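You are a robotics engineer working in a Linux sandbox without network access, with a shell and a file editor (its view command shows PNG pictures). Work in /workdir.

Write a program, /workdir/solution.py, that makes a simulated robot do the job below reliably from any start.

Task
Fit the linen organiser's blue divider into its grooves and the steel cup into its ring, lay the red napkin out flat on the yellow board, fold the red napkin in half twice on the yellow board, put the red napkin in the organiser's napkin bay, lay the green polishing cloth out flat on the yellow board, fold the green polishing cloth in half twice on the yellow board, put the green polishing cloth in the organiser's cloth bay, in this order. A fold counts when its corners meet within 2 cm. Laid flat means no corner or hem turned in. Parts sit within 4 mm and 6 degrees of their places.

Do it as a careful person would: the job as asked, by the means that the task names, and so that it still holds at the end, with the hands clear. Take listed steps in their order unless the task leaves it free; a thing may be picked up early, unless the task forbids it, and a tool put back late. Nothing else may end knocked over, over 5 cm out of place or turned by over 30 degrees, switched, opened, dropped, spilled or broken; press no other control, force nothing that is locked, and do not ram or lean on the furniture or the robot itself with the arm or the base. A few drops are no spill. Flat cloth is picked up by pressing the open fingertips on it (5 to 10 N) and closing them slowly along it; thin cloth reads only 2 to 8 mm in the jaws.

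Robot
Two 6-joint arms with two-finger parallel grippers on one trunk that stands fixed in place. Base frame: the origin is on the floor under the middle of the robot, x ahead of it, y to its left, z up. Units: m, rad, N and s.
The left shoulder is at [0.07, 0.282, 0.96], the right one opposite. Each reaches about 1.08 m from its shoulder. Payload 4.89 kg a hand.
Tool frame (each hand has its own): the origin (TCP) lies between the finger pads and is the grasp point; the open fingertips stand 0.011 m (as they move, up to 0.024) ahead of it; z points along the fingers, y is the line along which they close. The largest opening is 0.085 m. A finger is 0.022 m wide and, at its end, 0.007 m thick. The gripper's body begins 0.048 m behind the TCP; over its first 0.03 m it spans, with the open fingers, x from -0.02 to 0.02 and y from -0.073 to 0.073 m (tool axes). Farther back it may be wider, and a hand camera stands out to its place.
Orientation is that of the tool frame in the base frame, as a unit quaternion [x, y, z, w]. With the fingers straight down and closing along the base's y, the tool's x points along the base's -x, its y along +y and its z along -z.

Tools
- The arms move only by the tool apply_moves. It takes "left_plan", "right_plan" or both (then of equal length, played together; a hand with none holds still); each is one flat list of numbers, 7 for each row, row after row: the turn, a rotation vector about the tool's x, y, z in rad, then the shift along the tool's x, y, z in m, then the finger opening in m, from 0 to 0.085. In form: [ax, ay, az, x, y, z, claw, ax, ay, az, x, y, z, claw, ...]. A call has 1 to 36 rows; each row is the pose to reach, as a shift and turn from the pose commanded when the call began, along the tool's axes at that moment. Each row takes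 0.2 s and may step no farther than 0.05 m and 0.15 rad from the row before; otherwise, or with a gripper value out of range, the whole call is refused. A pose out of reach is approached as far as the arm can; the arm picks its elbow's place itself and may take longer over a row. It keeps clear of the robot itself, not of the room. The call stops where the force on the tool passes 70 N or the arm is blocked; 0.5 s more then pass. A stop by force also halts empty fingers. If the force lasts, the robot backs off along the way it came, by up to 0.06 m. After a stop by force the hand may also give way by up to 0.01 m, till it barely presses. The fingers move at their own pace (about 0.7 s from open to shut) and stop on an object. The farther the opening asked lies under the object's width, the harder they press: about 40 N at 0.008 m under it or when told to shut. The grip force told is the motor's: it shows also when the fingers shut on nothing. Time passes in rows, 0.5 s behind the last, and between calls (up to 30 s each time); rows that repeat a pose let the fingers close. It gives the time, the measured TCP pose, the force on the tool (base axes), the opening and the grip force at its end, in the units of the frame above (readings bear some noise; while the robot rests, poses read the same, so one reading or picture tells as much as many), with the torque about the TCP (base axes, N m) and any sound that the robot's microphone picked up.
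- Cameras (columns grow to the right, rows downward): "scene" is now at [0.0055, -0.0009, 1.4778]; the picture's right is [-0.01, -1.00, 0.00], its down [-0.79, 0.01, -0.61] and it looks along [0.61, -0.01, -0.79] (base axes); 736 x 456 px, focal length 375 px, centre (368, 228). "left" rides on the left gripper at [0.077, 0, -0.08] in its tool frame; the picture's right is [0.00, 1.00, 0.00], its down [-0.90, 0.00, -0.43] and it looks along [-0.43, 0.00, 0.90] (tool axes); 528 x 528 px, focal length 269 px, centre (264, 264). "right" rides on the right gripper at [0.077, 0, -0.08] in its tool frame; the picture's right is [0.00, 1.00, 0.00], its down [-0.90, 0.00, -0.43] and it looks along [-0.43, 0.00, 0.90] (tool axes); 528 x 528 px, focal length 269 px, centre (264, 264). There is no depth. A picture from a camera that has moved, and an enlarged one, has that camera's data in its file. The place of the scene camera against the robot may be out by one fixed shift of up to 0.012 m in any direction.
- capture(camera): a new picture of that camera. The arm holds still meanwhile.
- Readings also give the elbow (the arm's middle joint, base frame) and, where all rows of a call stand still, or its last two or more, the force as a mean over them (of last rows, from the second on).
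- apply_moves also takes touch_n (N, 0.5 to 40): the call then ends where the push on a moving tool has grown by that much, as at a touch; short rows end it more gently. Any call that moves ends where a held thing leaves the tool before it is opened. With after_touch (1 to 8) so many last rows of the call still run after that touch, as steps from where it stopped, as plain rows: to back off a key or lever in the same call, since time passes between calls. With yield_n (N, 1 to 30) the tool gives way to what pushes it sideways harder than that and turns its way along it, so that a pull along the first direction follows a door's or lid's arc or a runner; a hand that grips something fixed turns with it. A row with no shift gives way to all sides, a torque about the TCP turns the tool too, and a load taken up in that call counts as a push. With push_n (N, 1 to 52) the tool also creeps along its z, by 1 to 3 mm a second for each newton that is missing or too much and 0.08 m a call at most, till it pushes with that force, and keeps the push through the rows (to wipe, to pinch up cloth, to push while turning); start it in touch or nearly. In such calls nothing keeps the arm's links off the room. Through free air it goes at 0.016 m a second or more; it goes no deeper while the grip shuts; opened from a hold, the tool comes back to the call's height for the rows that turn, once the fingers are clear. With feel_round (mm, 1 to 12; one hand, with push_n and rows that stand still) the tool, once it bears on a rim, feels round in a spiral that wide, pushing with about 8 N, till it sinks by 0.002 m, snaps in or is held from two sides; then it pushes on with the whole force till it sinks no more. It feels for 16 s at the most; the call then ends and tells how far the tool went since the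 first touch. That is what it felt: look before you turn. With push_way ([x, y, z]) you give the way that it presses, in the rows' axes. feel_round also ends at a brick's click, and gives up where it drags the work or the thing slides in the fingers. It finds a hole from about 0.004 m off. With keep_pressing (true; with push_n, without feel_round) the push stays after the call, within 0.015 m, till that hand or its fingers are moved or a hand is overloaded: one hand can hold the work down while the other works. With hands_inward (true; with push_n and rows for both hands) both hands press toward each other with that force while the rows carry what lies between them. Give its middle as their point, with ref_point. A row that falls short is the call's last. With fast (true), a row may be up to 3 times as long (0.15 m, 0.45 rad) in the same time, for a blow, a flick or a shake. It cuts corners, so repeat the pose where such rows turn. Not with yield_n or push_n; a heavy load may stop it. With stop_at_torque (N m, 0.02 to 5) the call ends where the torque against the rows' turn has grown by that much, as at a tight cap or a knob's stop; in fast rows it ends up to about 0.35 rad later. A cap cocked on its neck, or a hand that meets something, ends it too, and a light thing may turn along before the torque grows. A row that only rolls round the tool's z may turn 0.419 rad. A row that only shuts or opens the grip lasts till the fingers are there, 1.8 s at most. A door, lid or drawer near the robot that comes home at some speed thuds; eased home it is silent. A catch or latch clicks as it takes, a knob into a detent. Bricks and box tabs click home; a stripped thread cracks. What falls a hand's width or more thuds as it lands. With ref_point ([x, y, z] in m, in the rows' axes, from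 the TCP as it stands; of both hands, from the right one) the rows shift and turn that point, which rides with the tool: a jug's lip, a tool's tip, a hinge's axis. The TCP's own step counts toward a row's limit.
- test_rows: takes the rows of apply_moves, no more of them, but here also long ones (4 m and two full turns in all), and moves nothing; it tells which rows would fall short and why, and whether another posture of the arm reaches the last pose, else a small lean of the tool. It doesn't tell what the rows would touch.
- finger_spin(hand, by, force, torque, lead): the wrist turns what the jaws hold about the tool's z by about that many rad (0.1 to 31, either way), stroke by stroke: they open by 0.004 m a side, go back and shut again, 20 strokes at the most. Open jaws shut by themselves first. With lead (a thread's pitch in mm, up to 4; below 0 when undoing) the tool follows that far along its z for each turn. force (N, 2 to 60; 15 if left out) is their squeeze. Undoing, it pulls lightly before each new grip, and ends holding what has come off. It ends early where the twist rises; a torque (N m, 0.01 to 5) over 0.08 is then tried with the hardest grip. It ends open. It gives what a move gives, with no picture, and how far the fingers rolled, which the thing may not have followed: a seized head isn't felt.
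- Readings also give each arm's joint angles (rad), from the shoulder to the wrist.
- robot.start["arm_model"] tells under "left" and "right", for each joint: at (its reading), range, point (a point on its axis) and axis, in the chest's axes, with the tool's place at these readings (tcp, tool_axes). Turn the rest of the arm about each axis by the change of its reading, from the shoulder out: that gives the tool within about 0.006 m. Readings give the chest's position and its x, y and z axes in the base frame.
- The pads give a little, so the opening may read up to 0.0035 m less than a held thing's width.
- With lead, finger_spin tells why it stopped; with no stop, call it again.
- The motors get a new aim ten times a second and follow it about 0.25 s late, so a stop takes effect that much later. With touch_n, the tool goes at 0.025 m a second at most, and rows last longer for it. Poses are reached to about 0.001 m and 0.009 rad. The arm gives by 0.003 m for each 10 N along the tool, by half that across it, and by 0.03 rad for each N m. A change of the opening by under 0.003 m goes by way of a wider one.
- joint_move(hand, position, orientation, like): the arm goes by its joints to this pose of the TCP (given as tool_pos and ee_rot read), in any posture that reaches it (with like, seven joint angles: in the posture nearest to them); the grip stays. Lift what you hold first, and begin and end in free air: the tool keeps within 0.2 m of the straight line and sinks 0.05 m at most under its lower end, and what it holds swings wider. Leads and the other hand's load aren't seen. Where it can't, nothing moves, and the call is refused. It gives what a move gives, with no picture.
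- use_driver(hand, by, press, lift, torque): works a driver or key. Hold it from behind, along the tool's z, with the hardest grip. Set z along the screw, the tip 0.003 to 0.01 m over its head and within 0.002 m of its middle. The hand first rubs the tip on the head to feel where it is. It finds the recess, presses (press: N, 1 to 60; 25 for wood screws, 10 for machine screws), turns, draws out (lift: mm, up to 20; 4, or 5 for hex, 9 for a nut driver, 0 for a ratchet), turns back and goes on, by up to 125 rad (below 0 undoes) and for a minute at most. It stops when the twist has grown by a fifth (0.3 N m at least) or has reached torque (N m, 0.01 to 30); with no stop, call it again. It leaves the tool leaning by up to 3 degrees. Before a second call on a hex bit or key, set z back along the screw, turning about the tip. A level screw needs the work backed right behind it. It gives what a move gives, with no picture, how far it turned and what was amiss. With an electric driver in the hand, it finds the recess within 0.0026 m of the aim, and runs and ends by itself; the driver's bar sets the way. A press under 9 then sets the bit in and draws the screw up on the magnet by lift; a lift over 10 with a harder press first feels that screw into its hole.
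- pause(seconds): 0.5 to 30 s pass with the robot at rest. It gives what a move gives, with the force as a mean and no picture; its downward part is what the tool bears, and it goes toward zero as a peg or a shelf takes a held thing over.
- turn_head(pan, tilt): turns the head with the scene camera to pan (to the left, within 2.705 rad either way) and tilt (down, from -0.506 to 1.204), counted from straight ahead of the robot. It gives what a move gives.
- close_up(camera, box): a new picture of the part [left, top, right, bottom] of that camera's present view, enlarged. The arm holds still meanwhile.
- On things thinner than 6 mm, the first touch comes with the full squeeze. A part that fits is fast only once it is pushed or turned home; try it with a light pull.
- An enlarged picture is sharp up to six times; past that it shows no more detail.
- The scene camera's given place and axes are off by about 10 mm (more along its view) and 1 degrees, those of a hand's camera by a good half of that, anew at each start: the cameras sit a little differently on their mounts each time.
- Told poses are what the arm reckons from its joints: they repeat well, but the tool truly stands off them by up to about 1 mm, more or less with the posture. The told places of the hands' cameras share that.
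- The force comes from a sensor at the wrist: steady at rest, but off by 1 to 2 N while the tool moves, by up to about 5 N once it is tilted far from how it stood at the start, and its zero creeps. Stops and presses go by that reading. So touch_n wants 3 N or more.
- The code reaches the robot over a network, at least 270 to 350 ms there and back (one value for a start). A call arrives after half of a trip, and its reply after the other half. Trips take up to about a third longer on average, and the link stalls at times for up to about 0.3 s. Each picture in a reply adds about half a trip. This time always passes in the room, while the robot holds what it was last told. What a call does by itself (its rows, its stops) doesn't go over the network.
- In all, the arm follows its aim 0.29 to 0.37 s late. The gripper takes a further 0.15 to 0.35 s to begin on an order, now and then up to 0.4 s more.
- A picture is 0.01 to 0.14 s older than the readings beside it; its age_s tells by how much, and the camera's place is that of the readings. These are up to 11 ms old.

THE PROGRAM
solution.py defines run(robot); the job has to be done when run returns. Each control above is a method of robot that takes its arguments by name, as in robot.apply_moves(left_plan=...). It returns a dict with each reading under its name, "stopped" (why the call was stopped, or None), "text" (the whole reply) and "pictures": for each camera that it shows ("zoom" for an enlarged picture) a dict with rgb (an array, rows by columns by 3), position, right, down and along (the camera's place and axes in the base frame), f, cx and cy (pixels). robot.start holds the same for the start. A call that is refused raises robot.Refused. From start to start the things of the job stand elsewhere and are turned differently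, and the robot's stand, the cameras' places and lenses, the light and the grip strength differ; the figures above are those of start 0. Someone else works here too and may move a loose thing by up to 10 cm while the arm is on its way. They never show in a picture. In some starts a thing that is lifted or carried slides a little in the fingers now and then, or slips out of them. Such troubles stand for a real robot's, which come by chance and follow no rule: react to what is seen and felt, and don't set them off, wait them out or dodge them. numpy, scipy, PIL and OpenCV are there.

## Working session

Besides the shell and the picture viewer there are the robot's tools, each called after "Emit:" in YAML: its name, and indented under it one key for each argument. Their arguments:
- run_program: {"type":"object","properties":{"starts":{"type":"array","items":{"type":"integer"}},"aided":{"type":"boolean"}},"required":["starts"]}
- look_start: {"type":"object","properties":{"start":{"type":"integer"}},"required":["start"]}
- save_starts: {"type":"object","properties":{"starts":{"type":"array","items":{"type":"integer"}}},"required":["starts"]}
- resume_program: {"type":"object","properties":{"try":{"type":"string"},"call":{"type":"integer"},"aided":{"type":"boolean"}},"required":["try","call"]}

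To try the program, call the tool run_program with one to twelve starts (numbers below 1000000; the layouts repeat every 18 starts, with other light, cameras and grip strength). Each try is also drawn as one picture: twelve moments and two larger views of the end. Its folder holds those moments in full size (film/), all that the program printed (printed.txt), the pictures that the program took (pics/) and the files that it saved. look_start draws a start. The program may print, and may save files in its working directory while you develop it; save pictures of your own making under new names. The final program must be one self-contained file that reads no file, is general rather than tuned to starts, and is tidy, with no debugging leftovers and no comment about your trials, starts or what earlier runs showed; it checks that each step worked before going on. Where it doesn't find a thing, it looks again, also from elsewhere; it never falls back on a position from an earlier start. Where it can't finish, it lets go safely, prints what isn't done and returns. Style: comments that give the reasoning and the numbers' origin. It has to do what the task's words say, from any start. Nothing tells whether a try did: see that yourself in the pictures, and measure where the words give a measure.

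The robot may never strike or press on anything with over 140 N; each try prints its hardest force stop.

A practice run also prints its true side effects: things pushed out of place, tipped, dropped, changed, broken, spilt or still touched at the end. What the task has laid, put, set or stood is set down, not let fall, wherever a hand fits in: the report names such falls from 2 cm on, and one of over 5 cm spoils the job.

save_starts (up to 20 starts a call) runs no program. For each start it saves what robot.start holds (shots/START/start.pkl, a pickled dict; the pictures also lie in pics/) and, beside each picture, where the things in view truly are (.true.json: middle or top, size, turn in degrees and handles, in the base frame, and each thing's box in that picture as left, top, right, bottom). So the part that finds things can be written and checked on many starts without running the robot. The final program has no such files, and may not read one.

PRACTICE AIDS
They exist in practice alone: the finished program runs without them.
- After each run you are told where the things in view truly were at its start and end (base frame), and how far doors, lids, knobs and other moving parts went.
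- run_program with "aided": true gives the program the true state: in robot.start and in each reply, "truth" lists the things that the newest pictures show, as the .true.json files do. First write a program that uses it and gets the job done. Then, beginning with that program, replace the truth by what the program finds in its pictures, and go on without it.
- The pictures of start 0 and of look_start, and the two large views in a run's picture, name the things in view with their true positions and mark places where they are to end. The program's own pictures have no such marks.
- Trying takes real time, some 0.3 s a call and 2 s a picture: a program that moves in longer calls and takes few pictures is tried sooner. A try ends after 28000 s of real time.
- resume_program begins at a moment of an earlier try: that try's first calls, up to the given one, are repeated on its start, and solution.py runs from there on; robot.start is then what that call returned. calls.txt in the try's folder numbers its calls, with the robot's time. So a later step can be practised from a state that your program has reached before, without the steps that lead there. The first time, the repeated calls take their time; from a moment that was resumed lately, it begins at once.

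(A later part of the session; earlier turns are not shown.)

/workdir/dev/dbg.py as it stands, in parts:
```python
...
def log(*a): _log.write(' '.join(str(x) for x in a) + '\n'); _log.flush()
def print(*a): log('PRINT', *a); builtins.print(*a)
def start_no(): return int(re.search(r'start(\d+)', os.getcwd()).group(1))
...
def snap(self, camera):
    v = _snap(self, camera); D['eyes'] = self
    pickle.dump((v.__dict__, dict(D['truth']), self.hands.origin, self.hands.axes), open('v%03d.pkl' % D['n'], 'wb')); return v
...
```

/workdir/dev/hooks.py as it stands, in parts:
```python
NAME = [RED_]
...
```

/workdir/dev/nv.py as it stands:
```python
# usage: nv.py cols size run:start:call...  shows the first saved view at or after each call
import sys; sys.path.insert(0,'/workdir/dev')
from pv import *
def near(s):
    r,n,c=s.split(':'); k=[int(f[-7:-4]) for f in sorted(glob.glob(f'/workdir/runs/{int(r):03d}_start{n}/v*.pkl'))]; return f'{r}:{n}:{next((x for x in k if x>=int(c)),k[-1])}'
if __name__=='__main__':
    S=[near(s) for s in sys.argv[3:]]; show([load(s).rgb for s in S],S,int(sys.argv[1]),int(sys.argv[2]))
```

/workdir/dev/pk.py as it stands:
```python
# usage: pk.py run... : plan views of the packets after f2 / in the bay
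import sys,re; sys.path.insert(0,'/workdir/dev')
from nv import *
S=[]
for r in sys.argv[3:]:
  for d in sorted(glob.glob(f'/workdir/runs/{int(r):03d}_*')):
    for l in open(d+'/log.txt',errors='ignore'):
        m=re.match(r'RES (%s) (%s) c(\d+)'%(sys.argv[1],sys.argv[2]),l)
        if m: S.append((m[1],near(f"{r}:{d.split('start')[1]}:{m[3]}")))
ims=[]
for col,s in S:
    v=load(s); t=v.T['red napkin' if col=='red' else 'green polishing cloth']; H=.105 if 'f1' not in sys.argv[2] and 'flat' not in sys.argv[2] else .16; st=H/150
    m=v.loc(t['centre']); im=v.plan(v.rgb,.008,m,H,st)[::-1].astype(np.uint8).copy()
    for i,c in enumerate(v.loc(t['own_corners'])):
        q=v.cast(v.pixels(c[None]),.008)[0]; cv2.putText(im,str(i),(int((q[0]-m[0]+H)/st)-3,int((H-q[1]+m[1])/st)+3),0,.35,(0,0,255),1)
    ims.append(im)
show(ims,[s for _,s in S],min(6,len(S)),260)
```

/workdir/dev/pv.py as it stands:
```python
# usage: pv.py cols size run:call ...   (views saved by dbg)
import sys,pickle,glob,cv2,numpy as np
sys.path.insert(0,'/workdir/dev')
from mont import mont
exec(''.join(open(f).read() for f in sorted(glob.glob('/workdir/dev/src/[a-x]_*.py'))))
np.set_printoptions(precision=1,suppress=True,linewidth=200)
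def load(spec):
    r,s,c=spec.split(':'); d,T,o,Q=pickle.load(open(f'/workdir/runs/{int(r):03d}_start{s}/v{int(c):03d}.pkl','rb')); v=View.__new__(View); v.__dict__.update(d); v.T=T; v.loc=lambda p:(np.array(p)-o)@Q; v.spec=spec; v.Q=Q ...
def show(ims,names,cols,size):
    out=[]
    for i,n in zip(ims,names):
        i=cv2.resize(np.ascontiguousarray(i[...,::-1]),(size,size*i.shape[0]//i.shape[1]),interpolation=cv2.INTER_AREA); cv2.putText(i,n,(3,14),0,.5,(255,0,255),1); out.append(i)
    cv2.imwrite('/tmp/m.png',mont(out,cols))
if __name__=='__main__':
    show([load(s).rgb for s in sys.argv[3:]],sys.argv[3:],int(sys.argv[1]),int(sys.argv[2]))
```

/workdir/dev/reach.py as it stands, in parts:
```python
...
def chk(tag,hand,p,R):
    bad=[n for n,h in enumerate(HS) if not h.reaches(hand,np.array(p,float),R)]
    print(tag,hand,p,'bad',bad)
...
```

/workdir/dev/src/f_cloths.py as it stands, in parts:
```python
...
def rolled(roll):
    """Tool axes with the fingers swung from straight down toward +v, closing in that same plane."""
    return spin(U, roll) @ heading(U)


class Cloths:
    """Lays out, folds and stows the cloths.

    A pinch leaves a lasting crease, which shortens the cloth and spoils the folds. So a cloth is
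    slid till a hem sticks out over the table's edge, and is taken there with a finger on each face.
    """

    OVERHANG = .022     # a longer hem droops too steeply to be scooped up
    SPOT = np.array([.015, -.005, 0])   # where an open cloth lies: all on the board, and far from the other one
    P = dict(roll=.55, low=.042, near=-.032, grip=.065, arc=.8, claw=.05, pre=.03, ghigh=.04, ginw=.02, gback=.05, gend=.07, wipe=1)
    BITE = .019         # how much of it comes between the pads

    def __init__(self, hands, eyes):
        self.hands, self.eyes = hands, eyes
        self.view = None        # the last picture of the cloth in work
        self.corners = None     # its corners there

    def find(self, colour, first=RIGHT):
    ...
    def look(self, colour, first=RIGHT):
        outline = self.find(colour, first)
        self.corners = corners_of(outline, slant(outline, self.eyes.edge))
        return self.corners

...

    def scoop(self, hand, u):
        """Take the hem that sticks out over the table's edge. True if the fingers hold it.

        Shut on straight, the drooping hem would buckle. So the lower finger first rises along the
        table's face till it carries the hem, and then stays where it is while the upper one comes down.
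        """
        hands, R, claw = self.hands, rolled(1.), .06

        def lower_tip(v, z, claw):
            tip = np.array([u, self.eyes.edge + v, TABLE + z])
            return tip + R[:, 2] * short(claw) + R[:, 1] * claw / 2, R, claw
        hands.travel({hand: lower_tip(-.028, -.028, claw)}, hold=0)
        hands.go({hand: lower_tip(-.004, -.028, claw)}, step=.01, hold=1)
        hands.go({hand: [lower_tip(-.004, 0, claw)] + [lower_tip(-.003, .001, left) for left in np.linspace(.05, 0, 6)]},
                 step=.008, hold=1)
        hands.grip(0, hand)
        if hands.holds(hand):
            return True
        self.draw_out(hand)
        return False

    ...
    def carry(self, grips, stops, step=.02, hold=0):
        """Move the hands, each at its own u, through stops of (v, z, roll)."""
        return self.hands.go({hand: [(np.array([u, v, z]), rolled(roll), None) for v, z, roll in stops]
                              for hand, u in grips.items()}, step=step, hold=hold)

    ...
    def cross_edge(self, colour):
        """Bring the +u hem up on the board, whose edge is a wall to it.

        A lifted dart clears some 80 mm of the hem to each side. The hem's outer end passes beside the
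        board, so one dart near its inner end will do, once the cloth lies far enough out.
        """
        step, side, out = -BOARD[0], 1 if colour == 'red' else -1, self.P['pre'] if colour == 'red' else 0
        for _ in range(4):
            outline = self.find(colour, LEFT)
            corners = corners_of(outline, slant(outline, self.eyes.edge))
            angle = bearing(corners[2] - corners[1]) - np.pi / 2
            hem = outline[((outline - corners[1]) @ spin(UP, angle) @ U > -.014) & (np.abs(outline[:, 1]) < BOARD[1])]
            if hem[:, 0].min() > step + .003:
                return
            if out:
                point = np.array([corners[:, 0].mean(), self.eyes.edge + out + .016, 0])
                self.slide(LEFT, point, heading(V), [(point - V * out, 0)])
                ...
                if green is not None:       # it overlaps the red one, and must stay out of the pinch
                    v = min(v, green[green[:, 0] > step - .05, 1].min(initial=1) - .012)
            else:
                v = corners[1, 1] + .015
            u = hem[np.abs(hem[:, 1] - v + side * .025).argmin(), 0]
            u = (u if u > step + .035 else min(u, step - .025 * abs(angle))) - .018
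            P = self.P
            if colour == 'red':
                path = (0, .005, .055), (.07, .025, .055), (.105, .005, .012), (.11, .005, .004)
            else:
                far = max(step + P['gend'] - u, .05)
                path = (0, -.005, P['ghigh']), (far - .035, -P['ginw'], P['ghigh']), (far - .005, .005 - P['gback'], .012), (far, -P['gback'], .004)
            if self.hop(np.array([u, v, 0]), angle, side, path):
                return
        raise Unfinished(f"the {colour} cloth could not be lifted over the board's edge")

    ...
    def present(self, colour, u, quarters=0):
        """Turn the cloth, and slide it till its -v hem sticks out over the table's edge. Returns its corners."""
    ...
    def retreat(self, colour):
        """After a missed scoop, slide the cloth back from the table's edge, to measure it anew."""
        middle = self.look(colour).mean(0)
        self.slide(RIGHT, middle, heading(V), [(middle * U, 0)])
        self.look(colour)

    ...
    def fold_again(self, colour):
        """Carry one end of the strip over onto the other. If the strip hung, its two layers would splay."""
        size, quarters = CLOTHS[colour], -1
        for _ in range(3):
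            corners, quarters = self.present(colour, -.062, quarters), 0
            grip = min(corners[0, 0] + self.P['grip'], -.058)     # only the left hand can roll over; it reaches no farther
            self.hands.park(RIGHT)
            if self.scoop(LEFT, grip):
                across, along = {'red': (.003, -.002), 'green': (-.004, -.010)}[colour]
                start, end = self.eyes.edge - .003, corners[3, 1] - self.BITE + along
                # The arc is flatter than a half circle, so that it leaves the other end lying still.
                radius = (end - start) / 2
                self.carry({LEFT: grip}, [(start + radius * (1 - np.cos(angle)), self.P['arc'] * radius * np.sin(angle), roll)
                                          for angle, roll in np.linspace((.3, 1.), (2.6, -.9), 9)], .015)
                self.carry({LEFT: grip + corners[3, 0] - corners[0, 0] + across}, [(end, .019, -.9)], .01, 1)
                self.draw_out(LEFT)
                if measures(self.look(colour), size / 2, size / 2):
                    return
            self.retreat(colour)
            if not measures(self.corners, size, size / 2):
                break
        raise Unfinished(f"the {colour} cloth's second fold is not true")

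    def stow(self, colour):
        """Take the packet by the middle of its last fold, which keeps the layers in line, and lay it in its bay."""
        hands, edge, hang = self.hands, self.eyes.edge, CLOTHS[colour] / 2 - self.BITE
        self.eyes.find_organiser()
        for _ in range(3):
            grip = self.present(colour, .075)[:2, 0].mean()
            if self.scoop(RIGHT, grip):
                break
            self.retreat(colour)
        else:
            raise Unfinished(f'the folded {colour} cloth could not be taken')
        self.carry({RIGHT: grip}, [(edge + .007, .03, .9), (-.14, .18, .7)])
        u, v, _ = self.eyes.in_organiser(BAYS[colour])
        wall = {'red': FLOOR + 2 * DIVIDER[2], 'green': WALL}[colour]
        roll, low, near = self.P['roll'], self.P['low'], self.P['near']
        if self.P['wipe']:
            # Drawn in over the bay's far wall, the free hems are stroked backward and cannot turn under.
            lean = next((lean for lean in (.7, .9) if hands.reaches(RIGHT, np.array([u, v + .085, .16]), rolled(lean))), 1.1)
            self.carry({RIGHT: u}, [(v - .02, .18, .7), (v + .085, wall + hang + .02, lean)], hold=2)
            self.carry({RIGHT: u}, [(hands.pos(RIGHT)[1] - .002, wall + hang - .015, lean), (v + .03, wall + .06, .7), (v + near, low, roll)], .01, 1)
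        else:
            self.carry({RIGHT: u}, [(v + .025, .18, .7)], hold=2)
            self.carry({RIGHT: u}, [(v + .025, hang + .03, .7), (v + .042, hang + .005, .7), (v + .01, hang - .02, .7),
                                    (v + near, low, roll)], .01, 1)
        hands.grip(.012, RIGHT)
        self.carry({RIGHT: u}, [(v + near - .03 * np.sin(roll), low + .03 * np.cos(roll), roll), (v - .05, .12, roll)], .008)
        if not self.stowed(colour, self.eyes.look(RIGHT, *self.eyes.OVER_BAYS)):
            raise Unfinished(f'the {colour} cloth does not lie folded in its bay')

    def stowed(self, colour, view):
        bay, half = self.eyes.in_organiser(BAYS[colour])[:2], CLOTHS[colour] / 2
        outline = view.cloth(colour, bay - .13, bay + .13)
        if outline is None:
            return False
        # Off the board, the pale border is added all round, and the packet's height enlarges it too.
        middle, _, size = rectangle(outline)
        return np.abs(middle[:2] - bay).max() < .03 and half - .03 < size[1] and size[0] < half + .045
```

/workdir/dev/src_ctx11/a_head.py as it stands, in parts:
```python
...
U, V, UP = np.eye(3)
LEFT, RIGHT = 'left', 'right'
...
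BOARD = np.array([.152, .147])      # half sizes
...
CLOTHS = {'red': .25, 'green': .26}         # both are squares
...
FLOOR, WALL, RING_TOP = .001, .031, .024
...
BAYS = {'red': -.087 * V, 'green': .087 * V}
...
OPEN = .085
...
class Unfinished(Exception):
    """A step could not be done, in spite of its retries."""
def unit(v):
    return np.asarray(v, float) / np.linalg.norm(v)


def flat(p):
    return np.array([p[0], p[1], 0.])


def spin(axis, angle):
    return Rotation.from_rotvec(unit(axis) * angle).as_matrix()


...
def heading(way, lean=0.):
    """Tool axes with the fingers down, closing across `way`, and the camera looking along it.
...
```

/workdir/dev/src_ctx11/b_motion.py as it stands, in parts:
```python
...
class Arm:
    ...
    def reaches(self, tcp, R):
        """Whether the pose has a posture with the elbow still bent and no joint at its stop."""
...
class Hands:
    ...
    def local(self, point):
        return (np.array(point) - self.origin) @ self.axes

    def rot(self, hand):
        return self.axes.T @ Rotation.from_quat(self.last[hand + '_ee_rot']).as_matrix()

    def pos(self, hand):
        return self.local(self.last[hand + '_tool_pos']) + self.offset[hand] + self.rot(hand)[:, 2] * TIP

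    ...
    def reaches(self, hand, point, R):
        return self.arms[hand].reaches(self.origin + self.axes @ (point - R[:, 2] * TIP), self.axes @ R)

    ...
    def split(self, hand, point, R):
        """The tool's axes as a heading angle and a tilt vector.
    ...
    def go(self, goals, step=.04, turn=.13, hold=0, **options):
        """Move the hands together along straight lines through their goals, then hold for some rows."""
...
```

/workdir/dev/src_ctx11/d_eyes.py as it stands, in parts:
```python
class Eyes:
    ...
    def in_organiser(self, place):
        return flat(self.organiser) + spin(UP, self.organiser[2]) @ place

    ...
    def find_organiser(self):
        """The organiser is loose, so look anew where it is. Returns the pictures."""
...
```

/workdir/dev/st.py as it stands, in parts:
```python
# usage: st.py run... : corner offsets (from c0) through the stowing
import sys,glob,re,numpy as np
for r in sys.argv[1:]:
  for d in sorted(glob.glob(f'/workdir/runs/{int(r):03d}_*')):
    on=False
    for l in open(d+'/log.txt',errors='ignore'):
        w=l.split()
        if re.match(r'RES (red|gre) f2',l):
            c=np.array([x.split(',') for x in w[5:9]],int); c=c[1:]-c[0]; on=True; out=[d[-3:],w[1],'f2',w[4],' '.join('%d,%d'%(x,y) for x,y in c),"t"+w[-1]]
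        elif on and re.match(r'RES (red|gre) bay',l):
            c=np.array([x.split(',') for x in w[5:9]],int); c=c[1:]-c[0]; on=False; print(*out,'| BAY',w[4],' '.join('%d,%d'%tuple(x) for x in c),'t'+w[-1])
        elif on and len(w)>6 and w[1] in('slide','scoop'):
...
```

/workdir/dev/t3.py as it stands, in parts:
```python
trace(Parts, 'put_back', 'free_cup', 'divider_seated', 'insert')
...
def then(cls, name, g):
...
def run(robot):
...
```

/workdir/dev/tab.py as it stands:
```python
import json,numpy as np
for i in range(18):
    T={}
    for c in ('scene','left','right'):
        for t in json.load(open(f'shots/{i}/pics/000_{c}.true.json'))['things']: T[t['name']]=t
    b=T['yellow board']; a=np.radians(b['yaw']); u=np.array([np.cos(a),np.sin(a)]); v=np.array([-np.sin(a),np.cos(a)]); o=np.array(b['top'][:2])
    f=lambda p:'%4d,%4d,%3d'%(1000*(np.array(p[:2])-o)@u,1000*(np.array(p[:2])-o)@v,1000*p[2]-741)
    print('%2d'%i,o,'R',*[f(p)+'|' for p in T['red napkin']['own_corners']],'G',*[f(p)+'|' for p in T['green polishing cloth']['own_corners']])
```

View /tmp/m.png

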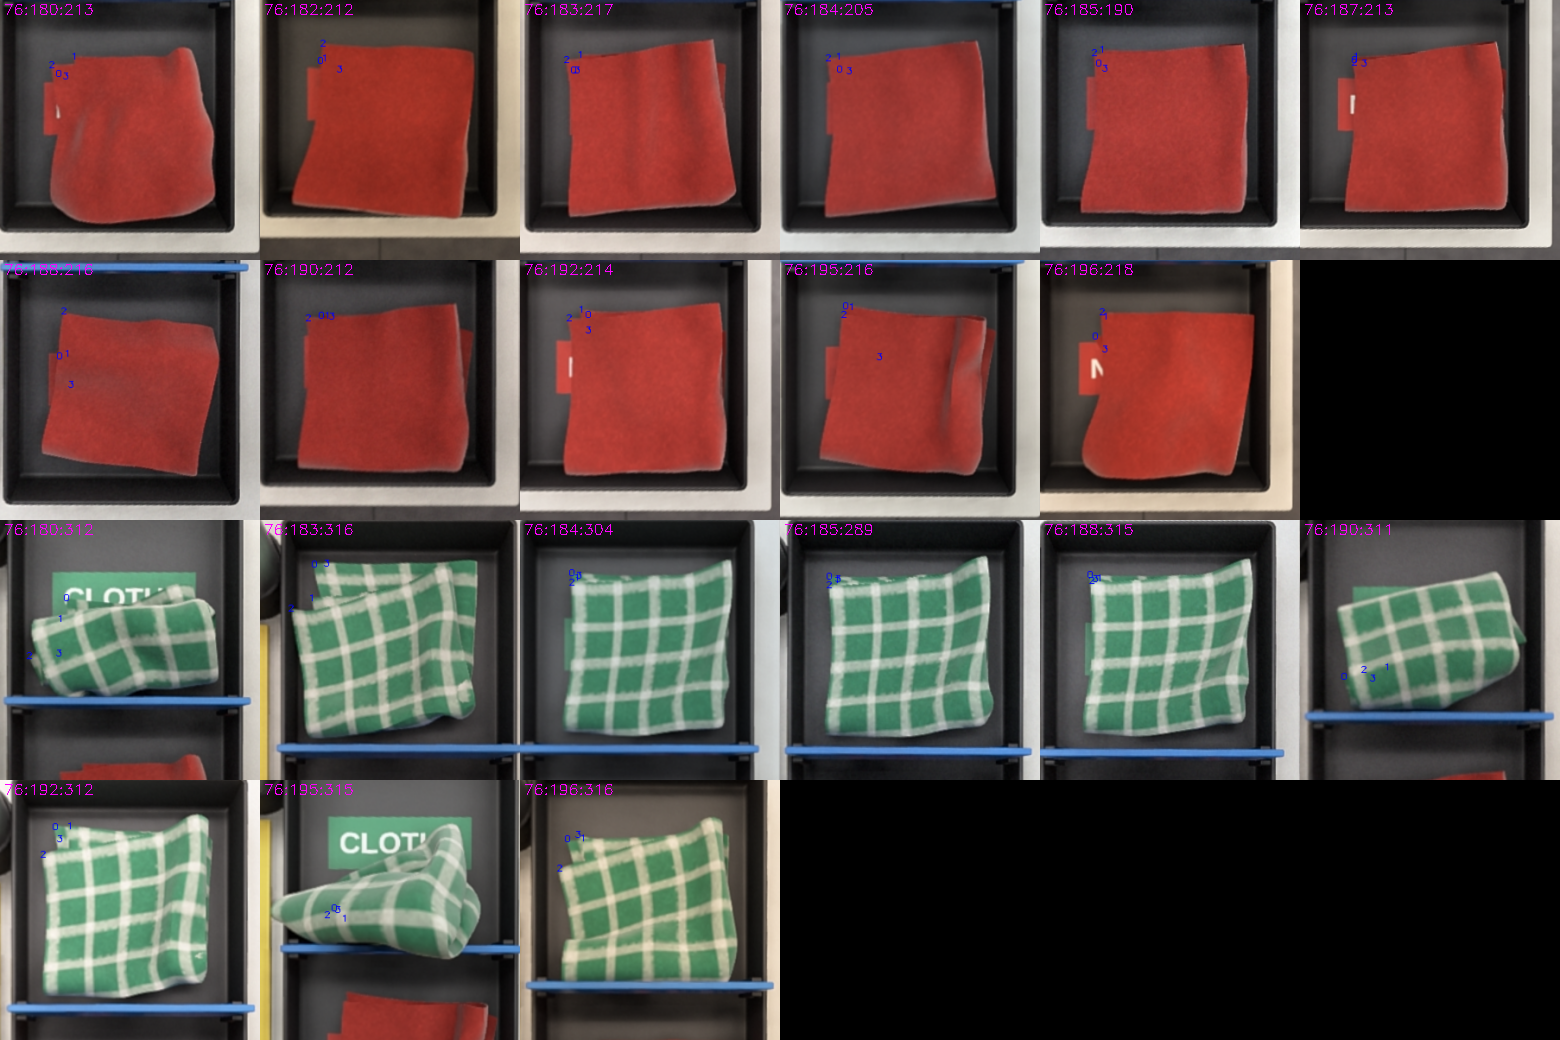

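```bash
cd /workdir/dev; python3 st.py 73 74 | cut -c1-110; python3 pk.py red bay 74; python3 - <<'E'
from reach import *
for u in (.03,.075,.1):
  for r in (1.,1.2,1.35,1.5): chk('u%.3f r%.2f'%(u,r),RIGHT,(u,-.2,-.02),spin(U,r)@heading(U))
E
```

```text
176 red f2 7 5,2 0,-3 4,0 t32 sl 7 sc 11 | BAY 14 -1,6 3,0 7,-6 t33
180 red f2 13 1,8 0,5 -1,-5 t31 sl 15 sc 18 | BAY 17 -7,0 0,-4 8,-5 t29
182 red f2 5 1,1 0,-3 3,-2 t26 sl 6 sc 17 | BAY 9 0,1 9,-1 6,0 t26
184 red f2 8 -1,-3 -6,-3 -1,-3 t41 sl 9 sc 16 | BAY 21 3,-1 6,-6 15,-14 t39
185 red f2 6 1,5 -1,3 1,0 t32 sl 8 sc 9 | BAY 9 -2,-1 3,-4 7,-3 t28
185 gre f2 18 12,11 10,10 -1,-2 t36 sl 16 sl 16 sc 16 | BAY 26 -10,8 -6,4 8,-11 t38
187 red f2 10 3,5 1,3 0,-4 t31 sl 11 sl 10 sc 20 | BAY 11 -5,3 3,0 6,1 t27
188 red f2 12 0,-2 -2,-8 -2,-2 t29 sl 21 sl 23 sc 26 | BAY 22 1,4 15,-13 0,1 t19
188 gre f2 18 13,12 10,10 6,2 t33 sl 16 sl 16 sl 15 sc 15 | BAY 30 -9,8 -5,3 10,-16 t38
190 red f2 8 0,1 -4,-3 0,-2 t35 sl 11 sl 13 sl 14 sc 20 | BAY 32 1,-4 12,-15 23,-22 t29
192 red f2 12 1,11 -3,5 3,0 t28 sl 13 sc 16 | BAY 19 -9,2 -2,-4 7,-6 t31
192 gre f2 15 11,11 7,10 6,3 t34 sl 15 sl 15 sl 15 sl 16 sc 13 | BAY 20 -14,15 -8,9 -2,7 t26
195 red f2 7 1,0 -4,-5 0,0 t33 sl 9 sl 12 sc 17 | BAY 12 2,2 9,-8 2,-2 t25
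195 gre f2 12 10,6 4,3 3,3 t35 sl 13 sc 10 | BAY 25 -9,23 -4,14 -3,7 t27
196 red f2 10 1,4 -2,2 1,-3 t41 sl 13 sc 22 | BAY 19 -4,-1 3,-10 13,-9 t32
196 gre f2 21 16,14 15,10 5,3 t26 sl 19 sl 20 sc 17 | BAY 107 77,-27 91,-41 16,1 t63
180 red f2 14 2,8 -4,0 2,0 t30 sl 15 sl 16 sc 22 | BAY 19 -5,3 4,15 -3,2 t28
182 red f2 7 4,6 -2,2 1,0 t29 sl 18 sc 19 | BAY 16 -6,7 3,-7 -1,4 t27
184 red f2 6 2,2 -3,-1 1,-1 t32 sl 9 sc 12 | BAY 16 7,11 2,9 3,-4 t29
187 red f2 6 2,2 3,-3 3,-3 t26 sl 7 sl 9 sc 8 | BAY 17 1,6 0,15 -1,7 t22
190 red f2 8 -2,3 -6,1 0,-4 t32 sl 9 sc 10 | BAY 15 0,6 2,8 6,-6 t45
192 red f2 10 2,7 1,4 1,-3 t36 sl 10 sc 10 | BAY 15 -13,7 -11,1 0,4 t40
u0.030 r1.00 right (0.03, -0.2, -0.02) bad []
u0.030 r1.20 right (0.03, -0.2, -0.02) bad []
u0.030 r1.35 right (0.03, -0.2, -0.02) bad [3, 6, 12, 13, 15, 17]
u0.030 r1.50 right (0.03, -0.2, -0.02) bad [0, 1, 2, 3, 4, 6, 8, 9, 10, 12, 13, 14, 15, 17]
u0.075 r1.00 right (0.075, -0.2, -0.02) bad []
u0.075 r1.20 right (0.075, -0.2, -0.02) bad []
u0.075 r1.35 right (0.075, -0.2, -0.02) bad [6, 17]
u0.075 r1.50 right (0.075, -0.2, -0.02) bad [1, 2, 3, 4, 6, 9, 10, 12, 13, 15, 17]
u0.100 r1.00 right (0.1, -0.2, -0.02) bad []
u0.100 r1.20 right (0.1, -0.2, -0.02) bad []
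u0.100 r1.35 right (0.1, -0.2, -0.02) bad []
u0.100 r1.50 right (0.1, -0.2, -0.02) bad [2, 3, 4, 6, 12, 13, 15, 17]
```

View /tmp/m.png

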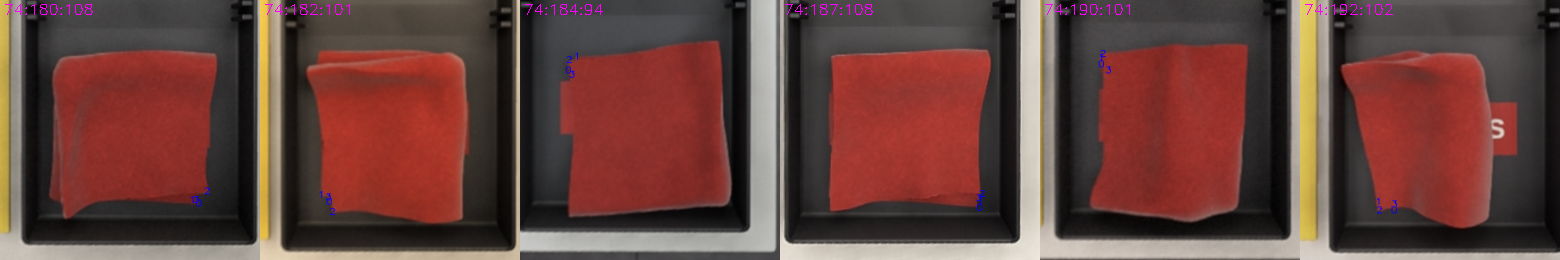

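```bash
cd /workdir/dev; cat > hp.py <<'E'
# usage: hp.py red|gre run... : corners round the hop
import sys,glob,re
for r in sys.argv[2:]:
  for d in sorted(glob.glob(f'/workdir/runs/{int(r):03d}_*')):
    L=open(d+'/log.txt',errors='ignore').read().split('\n')
    for i,l in enumerate(L):
        w=l.split()
        if len(w)>5 and w[2]=='hop' and (w[5]=='1')==(sys.argv[1]=='red'):
            sw=[x.split() for x in L[max(0,i-5):i] if ' sweep ' in x]
            fl=[x.split() for x in L[i:] if re.match('RES %s flat'%sys.argv[1],x)]
            print(r,d[-3:],w[3].replace(',0.0]',']'),'%.2f'%float(w[4]),*sw[-1][2:6],'t'+sw[-1][7],w[-1][0],'flat',*(fl[0][4:5]+fl[0][-1:] if fl else []))
E
python3 hp.py red 73 76; python3 hp.py gre 76; python3 tab.py | cut -c1-130
```

```text
73 176 [-170.0,-51.0] -0.08 -262,-187,-91 -17,-186,-60 -40,-1,16 -270,-18,-3 t22 T flat 248 6
73 180 [-170.0,-26.3] -0.24 -305,-191,-36 -59,-188,-78 -14,-17,5 -256,28,-3 t9 T flat 245 8
73 183 [-170.0,-10.8] 0.13 -247,-201,-55 -2,-187,-7 -59,32,1 -258,14,-3 t29 T flat 245 10
73 187 [-170.0,-25.0] -0.22 -296,-189,-33 -49,-193,-60 -28,-32,1 -251,19,-3 t14 T flat 246 7
73 188 [-176.0,-25.0] -0.08 -295,-198,-40 -46,-195,-35 -53,30,7 -293,30,-3 t7 T flat 245 8
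73 190 [-170.0,-17.9] 0.10 -257,-192,-66 -11,-192,-42 -30,20,11 -263,4,-3 t11 T flat 245 8
73 192 [-170.0,-25.0] -0.16 -295,-186,-50 -48,-190,-73 -19,-8,6 -265,21,-3 t8 T flat 247 10
73 195 [-186.0,-34.0] 0.02 -297,-188,-79 -50,-183,-65 -63,7,1 -310,-9,-3 t2 T flat 248 4
73 196 [-180.0,-34.0] -0.02 -289,-190,-74 -41,-188,-52 -60,19,3 -305,-2,-3 t4 T flat 247 6
76 176 [-171.9,-53.0] -0.08 -248,-190,-126 -9,-182,-82 -41,-17,8 -286,-57,-3 t10 T flat 111 -715
76 180 [-176.2,-26.3] -0.25 -288,-199,-21 -47,-193,-53 -31,6,1 -247,35,-3 t14 T flat 241 8
76 183 [-173.4,-9.8] 0.13 -255,-194,-65 -10,-194,-36 -33,32,1 -279,4,-3 t3 T flat 248 4
76 187 [-175.4,-25.0] -0.21 -306,-192,-32 -62,-190,-60 -28,-21,11 -258,35,-3 t14 T flat 243 9
76 188 [-176.0,-25.0] -0.09 -304,-197,-38 -54,-195,-44 -52,25,4 -291,32,-3 t6 T flat 246 5
76 190 [-172.5,-17.9] 0.10 -247,-194,-78 -2,-192,-41 -34,27,3 -280,-10,-3 t6 T flat 249 5
76 192 [-174.1,-25.3] -0.16 -297,-187,-49 -51,-190,-71 -23,-6,7 -266,24,-3 t9 T flat 247 8
76 195 [-184.0,-39.0] 0.00 -293,-187,-88 -46,-188,-69 -59,0,1 -307,-18,-3 t2 T flat 249 4
76 196 [-179.0,-30.0] -0.02 -271,-181,-85 -24,-185,-51 -74,17,1 -292,-12,-3 t25 T flat 245 5
76 180 [-183.0,8.0] 0.02 -310,-76,-3 -58,-34,1 -88,220,-3 -346,185,-3 t8 T flat 256 7
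76 183 [-176.0,28.8] -0.13 -317,-28,-3 -62,-15,1 -61,240,-3 -322,234,-3 t9 T flat 256 7
76 184 [-180.0,-0.1] -0.05 -311,-71,-2 -58,-41,2 -74,212,-2 -333,191,-2 t9 T flat 256 8
76 185 [-172.0,12.1] 0.02 -311,-71,-3 -58,-26,2 -92,227,-3 -350,188,-3 t8 T flat 258 7
76 187 [-191.0,5.7] -0.14 -308,-58,-3 -70,16,0 -66,218,-3 -325,205,-3 t17 T flat 201 15
76 188 [-176.3,11.6] -0.25 -300,-27,-3 -48,-11,3 -42,236,-3 -301,237,-3 t15 T flat 252 13
76 190 [-174.0,6.0] 0.00 -293,-80,-3 -77,-1,0 -84,220,-3 -341,179,-3 t17 T flat 240 11
76 195 [-180.0,-14.5] -0.25 -320,-52,-3 -65,-56,1 -48,195,-3 -305,210,-3 t11 T flat 254 7Traceback (most recent call last):
  File "/workdir/dev/tab.py", line 5, in <module>
    for t in json.load(open(f'shots/{i}/pics/000_{c}.true.json'))['things']: T[t['name']]=t
                       ~~~~^^^^^^^^^^^^^^^^^^^^^^^^^^^^^^^^^^^^^
FileNotFoundError: [Errno 2] No such file or directory: 'shots/0/pics/000_scene.true.json'
```

```bash
cd /workdir/dev; for s in 187 190; do grep -A14 "RES red bay" ../runs/076_start$s/log.txt | cut -c1-110 | grep -v RES; done; cat nv.py | head; python3 nv.py 4 390 76:187:220 76:187:228 76:190:219 76:190:227
```

```text
     seen -407,22 -177,-9 -141,253 -405,256
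  c219 sweep -414,26,-28 -170,37,-3 -134,250,-3 -390,286,-15 top 12 l 2.8
  c222 sweep -308,-58,-3 -70,16,0 -66,218,-3 -325,205,-3 top 17
 593 c223 hop [-191.0,5.7,0.0] -0.1387 -1 ((0 -0.005 0.04) (0.074 -0.02 0.04) (0.104 -0.045 0.012) (0.109 -0.0
     seen -318,-67 -56,-6 -69,215 -333,203
  c229 slide -319,-134,-3 -80,-83,1 -50,120,1 -309,129,-3 top 16
     seen -327,-140 -61,-108 -51,119 -317,129
  c236 slide -127,-134,1 106,-76,1 142,121,1 -118,128,1 top 15
     seen -127,-135 133,-96 139,121 -118,128
PRINT Stopped: the green cloth would not lie flat on the board. Not done: lay out the green cloth, fold the gr
     seen -416,-19 -155,-9 -156,255 -413,244
  c218 sweep -402,-12,-6 -153,40,2 -152,256,-3 -410,251,-12 top 12 l 2.4
  c221 sweep -293,-80,-3 -77,-1,0 -84,220,-3 -341,179,-3 top 17
 587 c222 hop [-174.0,6.0,0.0] 0.003695 -1 ((0 -0.005 0.04) (0.057 -0.02 0.04) (0.087 -0.045 0.012) (0.092 -0.
     seen -307,-88 -47,-8 -84,214 -346,179
  c228 slide -312,-138,-3 -75,-115,1 -62,136,1 -321,125,-3 top 12
     seen -320,-145 -56,-101 -63,135 -329,124
  c235 slide -118,-130,1 121,-117,1 141,134,1 -120,133,1 top 11
     seen -118,-129 133,-105 137,136 -119,130
  c241 slide -117,-201,-20 129,-195,-23 149,51,1 -111,55,1 top 4
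     seen -126,-195 139,-191 148,50 -108,56
  c248 scoop -113,-206,16 129,-195,-25 146,51,1 -113,52,1 top 16 l 2.1
  c253 scoop -114,-193,30 117,-199,9 147,49,1 -113,50,1 top 30 l 2.1 r 2.4
# usage: nv.py cols size run:start:call...  shows the first saved view at or after each call
import sys; sys.path.insert(0,'/workdir/dev')
from pv import *
def near(s):
    r,n,c=s.split(':'); k=[int(f[-7:-4]) for f in sorted(glob.glob(f'/workdir/runs/{int(r):03d}_start{n}/v*.pkl'))]; return f'{r}:{n}:{next((x for x in k if x>=int(c)),k[-1])}'
if __name__=='__main__':
    S=[near(s) for s in sys.argv[3:]]; show([load(s).rgb for s in S],S,int(sys.argv[1]),int(sys.argv[2]))
```

View /tmp/m.png

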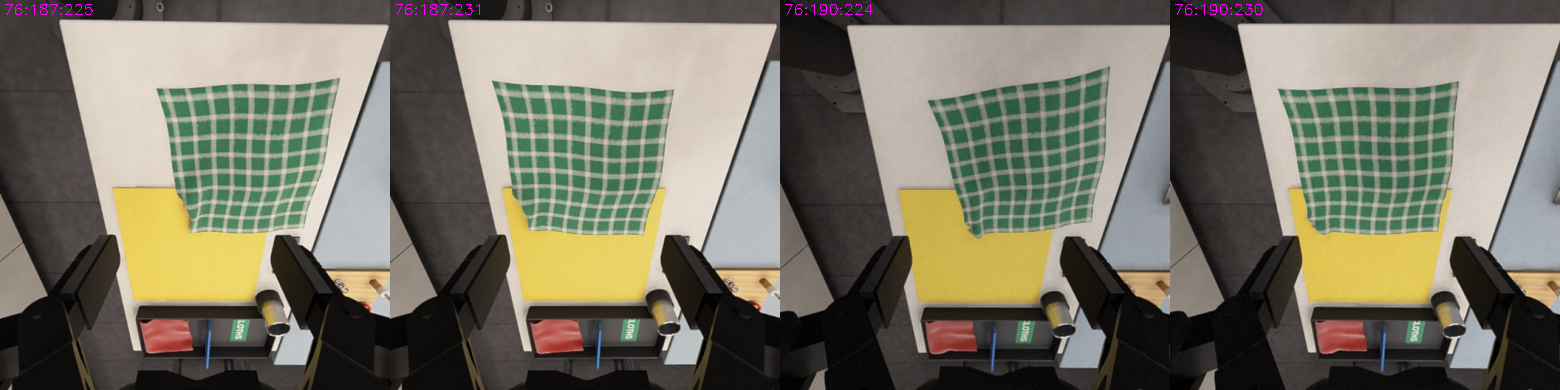

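```bash
cd /workdir/dev; python3 - <<'E'
p='/workdir/dev/src/f_cloths.py'; s=open(p).read()
s=s.replace("""                path = (0, .005, .055), (.07, .025, .055), (.105, .005, .012), (.11, .005, .004)
""","""                # The part that hangs off the table draws the moving cloth after it.
                up = np.clip(edge + CLOTHS[colour] * (1 + max(angle, 0)) - corners[2, 1] - .05, 0, .035)
                path = (0, .005, .055), (.07, up + .025, .055), (.105, up + .005, .012), (.11, up + .005, .004)
""")
s=s.replace("""step, side, out = -BOARD[0], 1 if colour == 'red' else -1, self.P['pre'] if colour == 'red' else 0
""","""step, side, out = -BOARD[0], 1 if colour == 'red' else -1, self.P['pre'] if colour == 'red' else 0
        edge = self.eyes.edge
""")
s=s.replace("path = (0, -.005, P['ghigh']), (far - .035, -P['ginw'], P['ghigh']), (far - .005, .005 - P['gback'], .012), (far, -P['gback'], .004)",
"path = (0, -.005, P['ghigh']), (far - .035, -P['ginw'], P['ghigh']), (far - .005, -P['gback'], .012), (far, -P['gback'], .004)")
s=s.replace("ginw=.02, gback=.05","ginw=.05, gback=.035")
s=s.replace("{'red': (.003, -.002), 'green': (-.004, -.010)}","{'red': (.003, -.001), 'green': (-.005, -.003)}")
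s=s.replace("def scoop(self, hand, u):","def scoop(self, hand, u, roll=1., claw=.06, droop=.028):")
s=s.replace("hands, R, claw = self.hands, rolled(1.), .06","hands, R = self.hands, rolled(roll)")
s=s.replace("lower_tip(-.028, -.028, claw)","lower_tip(-.028, -droop, claw)").replace("lower_tip(-.004, -.028, claw)","lower_tip(-.004, -droop, claw)")
s=s.replace("for left in np.linspace(.05, 0, 6)]","for left in np.linspace(claw - .01, 0, int(claw / .0099))]")
a=s.index("    def stow(self"); b=s.index("    def stowed(")
s=s[:a]+'''    def lay_in(self, colour, yaw, stops, step=.01, hold=1):
        """Move the right hand through stops of (way from the bay's middle, z, roll), along v turned by `yaw`."""
        bay, turn = self.eyes.in_organiser(BAYS[colour]), spin(UP, self.eyes.organiser[2] + yaw)
        return self.hands.go({RIGHT: [(bay + turn @ [0, way, z], turn @ rolled(roll), None) for way, z, roll in stops]},
                             step=step, hold=hold)

    def lay_down(self, colour):
        hang, yaw = CLOTHS[colour] / 2 - self.BITE, {'red': -np.pi / 2, 'green': 0}[colour]
        bay, turn = self.eyes.in_organiser(BAYS[colour]), spin(UP, self.eyes.organiser[2] + yaw)
        lean = next((lean for lean in (.7, .9) if self.hands.reaches(RIGHT, bay + turn @ [0, .085, .16], turn @ rolled(lean))), 1.1)
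        # Drawn in over the bay's far wall, the free hems are stroked backward and cannot turn under.
        self.lay_in(colour, yaw, [(-.02, .18, .7), (.085, WALL + hang + .02, lean)], .02, 2)
        far = (self.hands.pos(RIGHT) - bay) @ turn @ V - .002
        self.lay_in(colour, yaw, [(far, WALL + hang - .015, lean), (.03, WALL + .06, .7), (-.032, .042, .55)])
        return yaw

    def stow(self, colour):
        """Take the packet by the middle of its last fold, which keeps the layers in line, and lay it in its bay."""
        hands, edge = self.hands, self.eyes.edge
        self.eyes.find_organiser()
        for _ in range(3):
            grip = self.present(colour, .075)[:2, 0].mean()
            if self.scoop(RIGHT, grip, 1.2, OPEN, .015):
                break
            self.retreat(colour)
        else:
            raise Unfinished(f'the folded {colour} cloth could not be taken')
        self.carry({RIGHT: grip}, [(edge + .007, .03, 1.), (-.14, .18, .7)])
        yaw = self.lay_down(colour)
        point, R = hands.pos(RIGHT), hands.rot(RIGHT)
        hands.go({RIGHT: (point - R[:, 1] * .008, None, .024)}, hold=3)
        self.lay_in(colour, yaw, [(-.032 - .03 * np.sin(.55) + .007, .046 + .03 * np.cos(.55), .55), (-.05, .12, .55)], .008)
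        if not self.stowed(colour, self.eyes.look(RIGHT, *self.eyes.OVER_BAYS)):
            raise Unfinished(f'the {colour} cloth does not lie folded in its bay')

'''+s[b:]
open(p,'w').write(s)
E
cat > x23.py <<'E'
# lay-down variants in each stow, with pictures
def offs(tag):
    t = D['truth'].get(NAME[0]); h = D['hands']; c = h.local(t['own_corners'])
    R = h.rot(RIGHT); w = unit(flat(R[:, 2])); A = np.array([np.cross(w, UP), w, UP])
    log('LAY', NAME[0][:3], tag, 'c%d' % D['n'], round(1000 * np.linalg.norm(c[:, None] - c, axis=2).max()), *['%d,%d' % tuple((A @ (x - c[3]) * 1000).round()[:2]) for x in c[:3]], 'end %d' % (1000 * w @ (c.mean(0) - h.pos(RIGHT))))
_lay_down = Cloths.lay_down
def lay_down(self, colour):
    hang = CLOTHS[colour] / 2 - self.BITE; yaw = {'red': -np.pi / 2, 'green': 0}[colour]; e = self.eyes
    e.snap(RIGHT)
    def floor(stops):
        self.lay_in(colour, 0, [(stops[0][0], .18, .7)], .02, 2); self.lay_in(colour, 0, stops); return 0
    def shallow():
        self.lay_in(colour, yaw, [(-.02, .18, .7), (.083, WALL + hang + .02, 1.)], .02, 2)
        self.lay_in(colour, yaw, [(.08, WALL + hang - .015, 1.), (.045, WALL + .05, 1.), (0, WALL + .025, .8), (-.032, .042, .55)]); return yaw
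    V_ = {'old': lambda: floor([(.025, hang + .03, .7), (.042, hang + .005, .7), (.01, hang - .02, .7), (-.032, .042, .55)]),
          'circle': lambda: floor([(.04, hang + .025, .7), (.058, hang + .012, .7), (.02, hang, .7), (-.015, hang - .025, .7), (-.035, .065, .6), (-.032, .042, .55)]),
          'wall': lambda: _lay_down(self, colour), 'shallow': shallow}
    names = list(V_); k = start_no() % 4; names = names[k:] + names[:k]
    for i, name in enumerate(names):
        y = V_[name](); offs('%d %s' % (i, name))
        if i < 3: self.lay_in(colour, y, [(0, .09, .7), (.02, .18, .7)], .02, 0)
    e.snap(RIGHT)
    return y
Cloths.lay_down = lay_down
_sc = Cloths.scoop
def scoop(self, hand, u, *a):
    r = _sc(self, hand, u, *a)
    if a: self.eyes.snap(RIGHT); offs('- scoop')
    return r
Cloths.scoop = scoop
_stowed = Cloths.stowed
Cloths.stowed = lambda self, c, v: _stowed(self, c, v) or log('RES stowed -> False') or True
E
./mk.sh dbg.py hooks.py t3.py x23.py; python3 - <<'E'
from reach import *
Y=spin(UP,-np.pi/2)
for u,z in ((.345,.16),(.343,.125),(.29,.09),(.228,.042),(.24,.18),(.21,.12)):
    for r in (.55,.7,1.1): chk('r%.2f'%r,RIGHT,(u,-.05,z),Y@spin(U,r)@heading(U))
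E
```

```text
ok
r0.55 right (0.345, -0.05, 0.16) bad []
r0.70 right (0.345, -0.05, 0.16) bad []
r1.10 right (0.345, -0.05, 0.16) bad []
r0.55 right (0.343, -0.05, 0.125) bad []
r0.70 right (0.343, -0.05, 0.125) bad []
r1.10 right (0.343, -0.05, 0.125) bad []
r0.55 right (0.29, -0.05, 0.09) bad []
r0.70 right (0.29, -0.05, 0.09) bad []
r1.10 right (0.29, -0.05, 0.09) bad []
r0.55 right (0.228, -0.05, 0.042) bad []
r0.70 right (0.228, -0.05, 0.042) bad []
r1.10 right (0.228, -0.05, 0.042) bad []
r0.55 right (0.24, -0.05, 0.18) bad []
r0.70 right (0.24, -0.05, 0.18) bad []
r1.10 right (0.24, -0.05, 0.18) bad []
r0.55 right (0.21, -0.05, 0.12) bad []
r0.70 right (0.21, -0.05, 0.12) bad []
r1.10 right (0.21, -0.05, 0.12) bad []
```

```bash
cd /workdir/dev; sed -i 's/(point - R\[:, 1\] \* .008, None, .024)/(point + R[:, 1] * .008, None, .024)/' src/f_cloths.py; ./mk.sh dbg.py hooks.py t3.py x23.py
```

```text
ok
```

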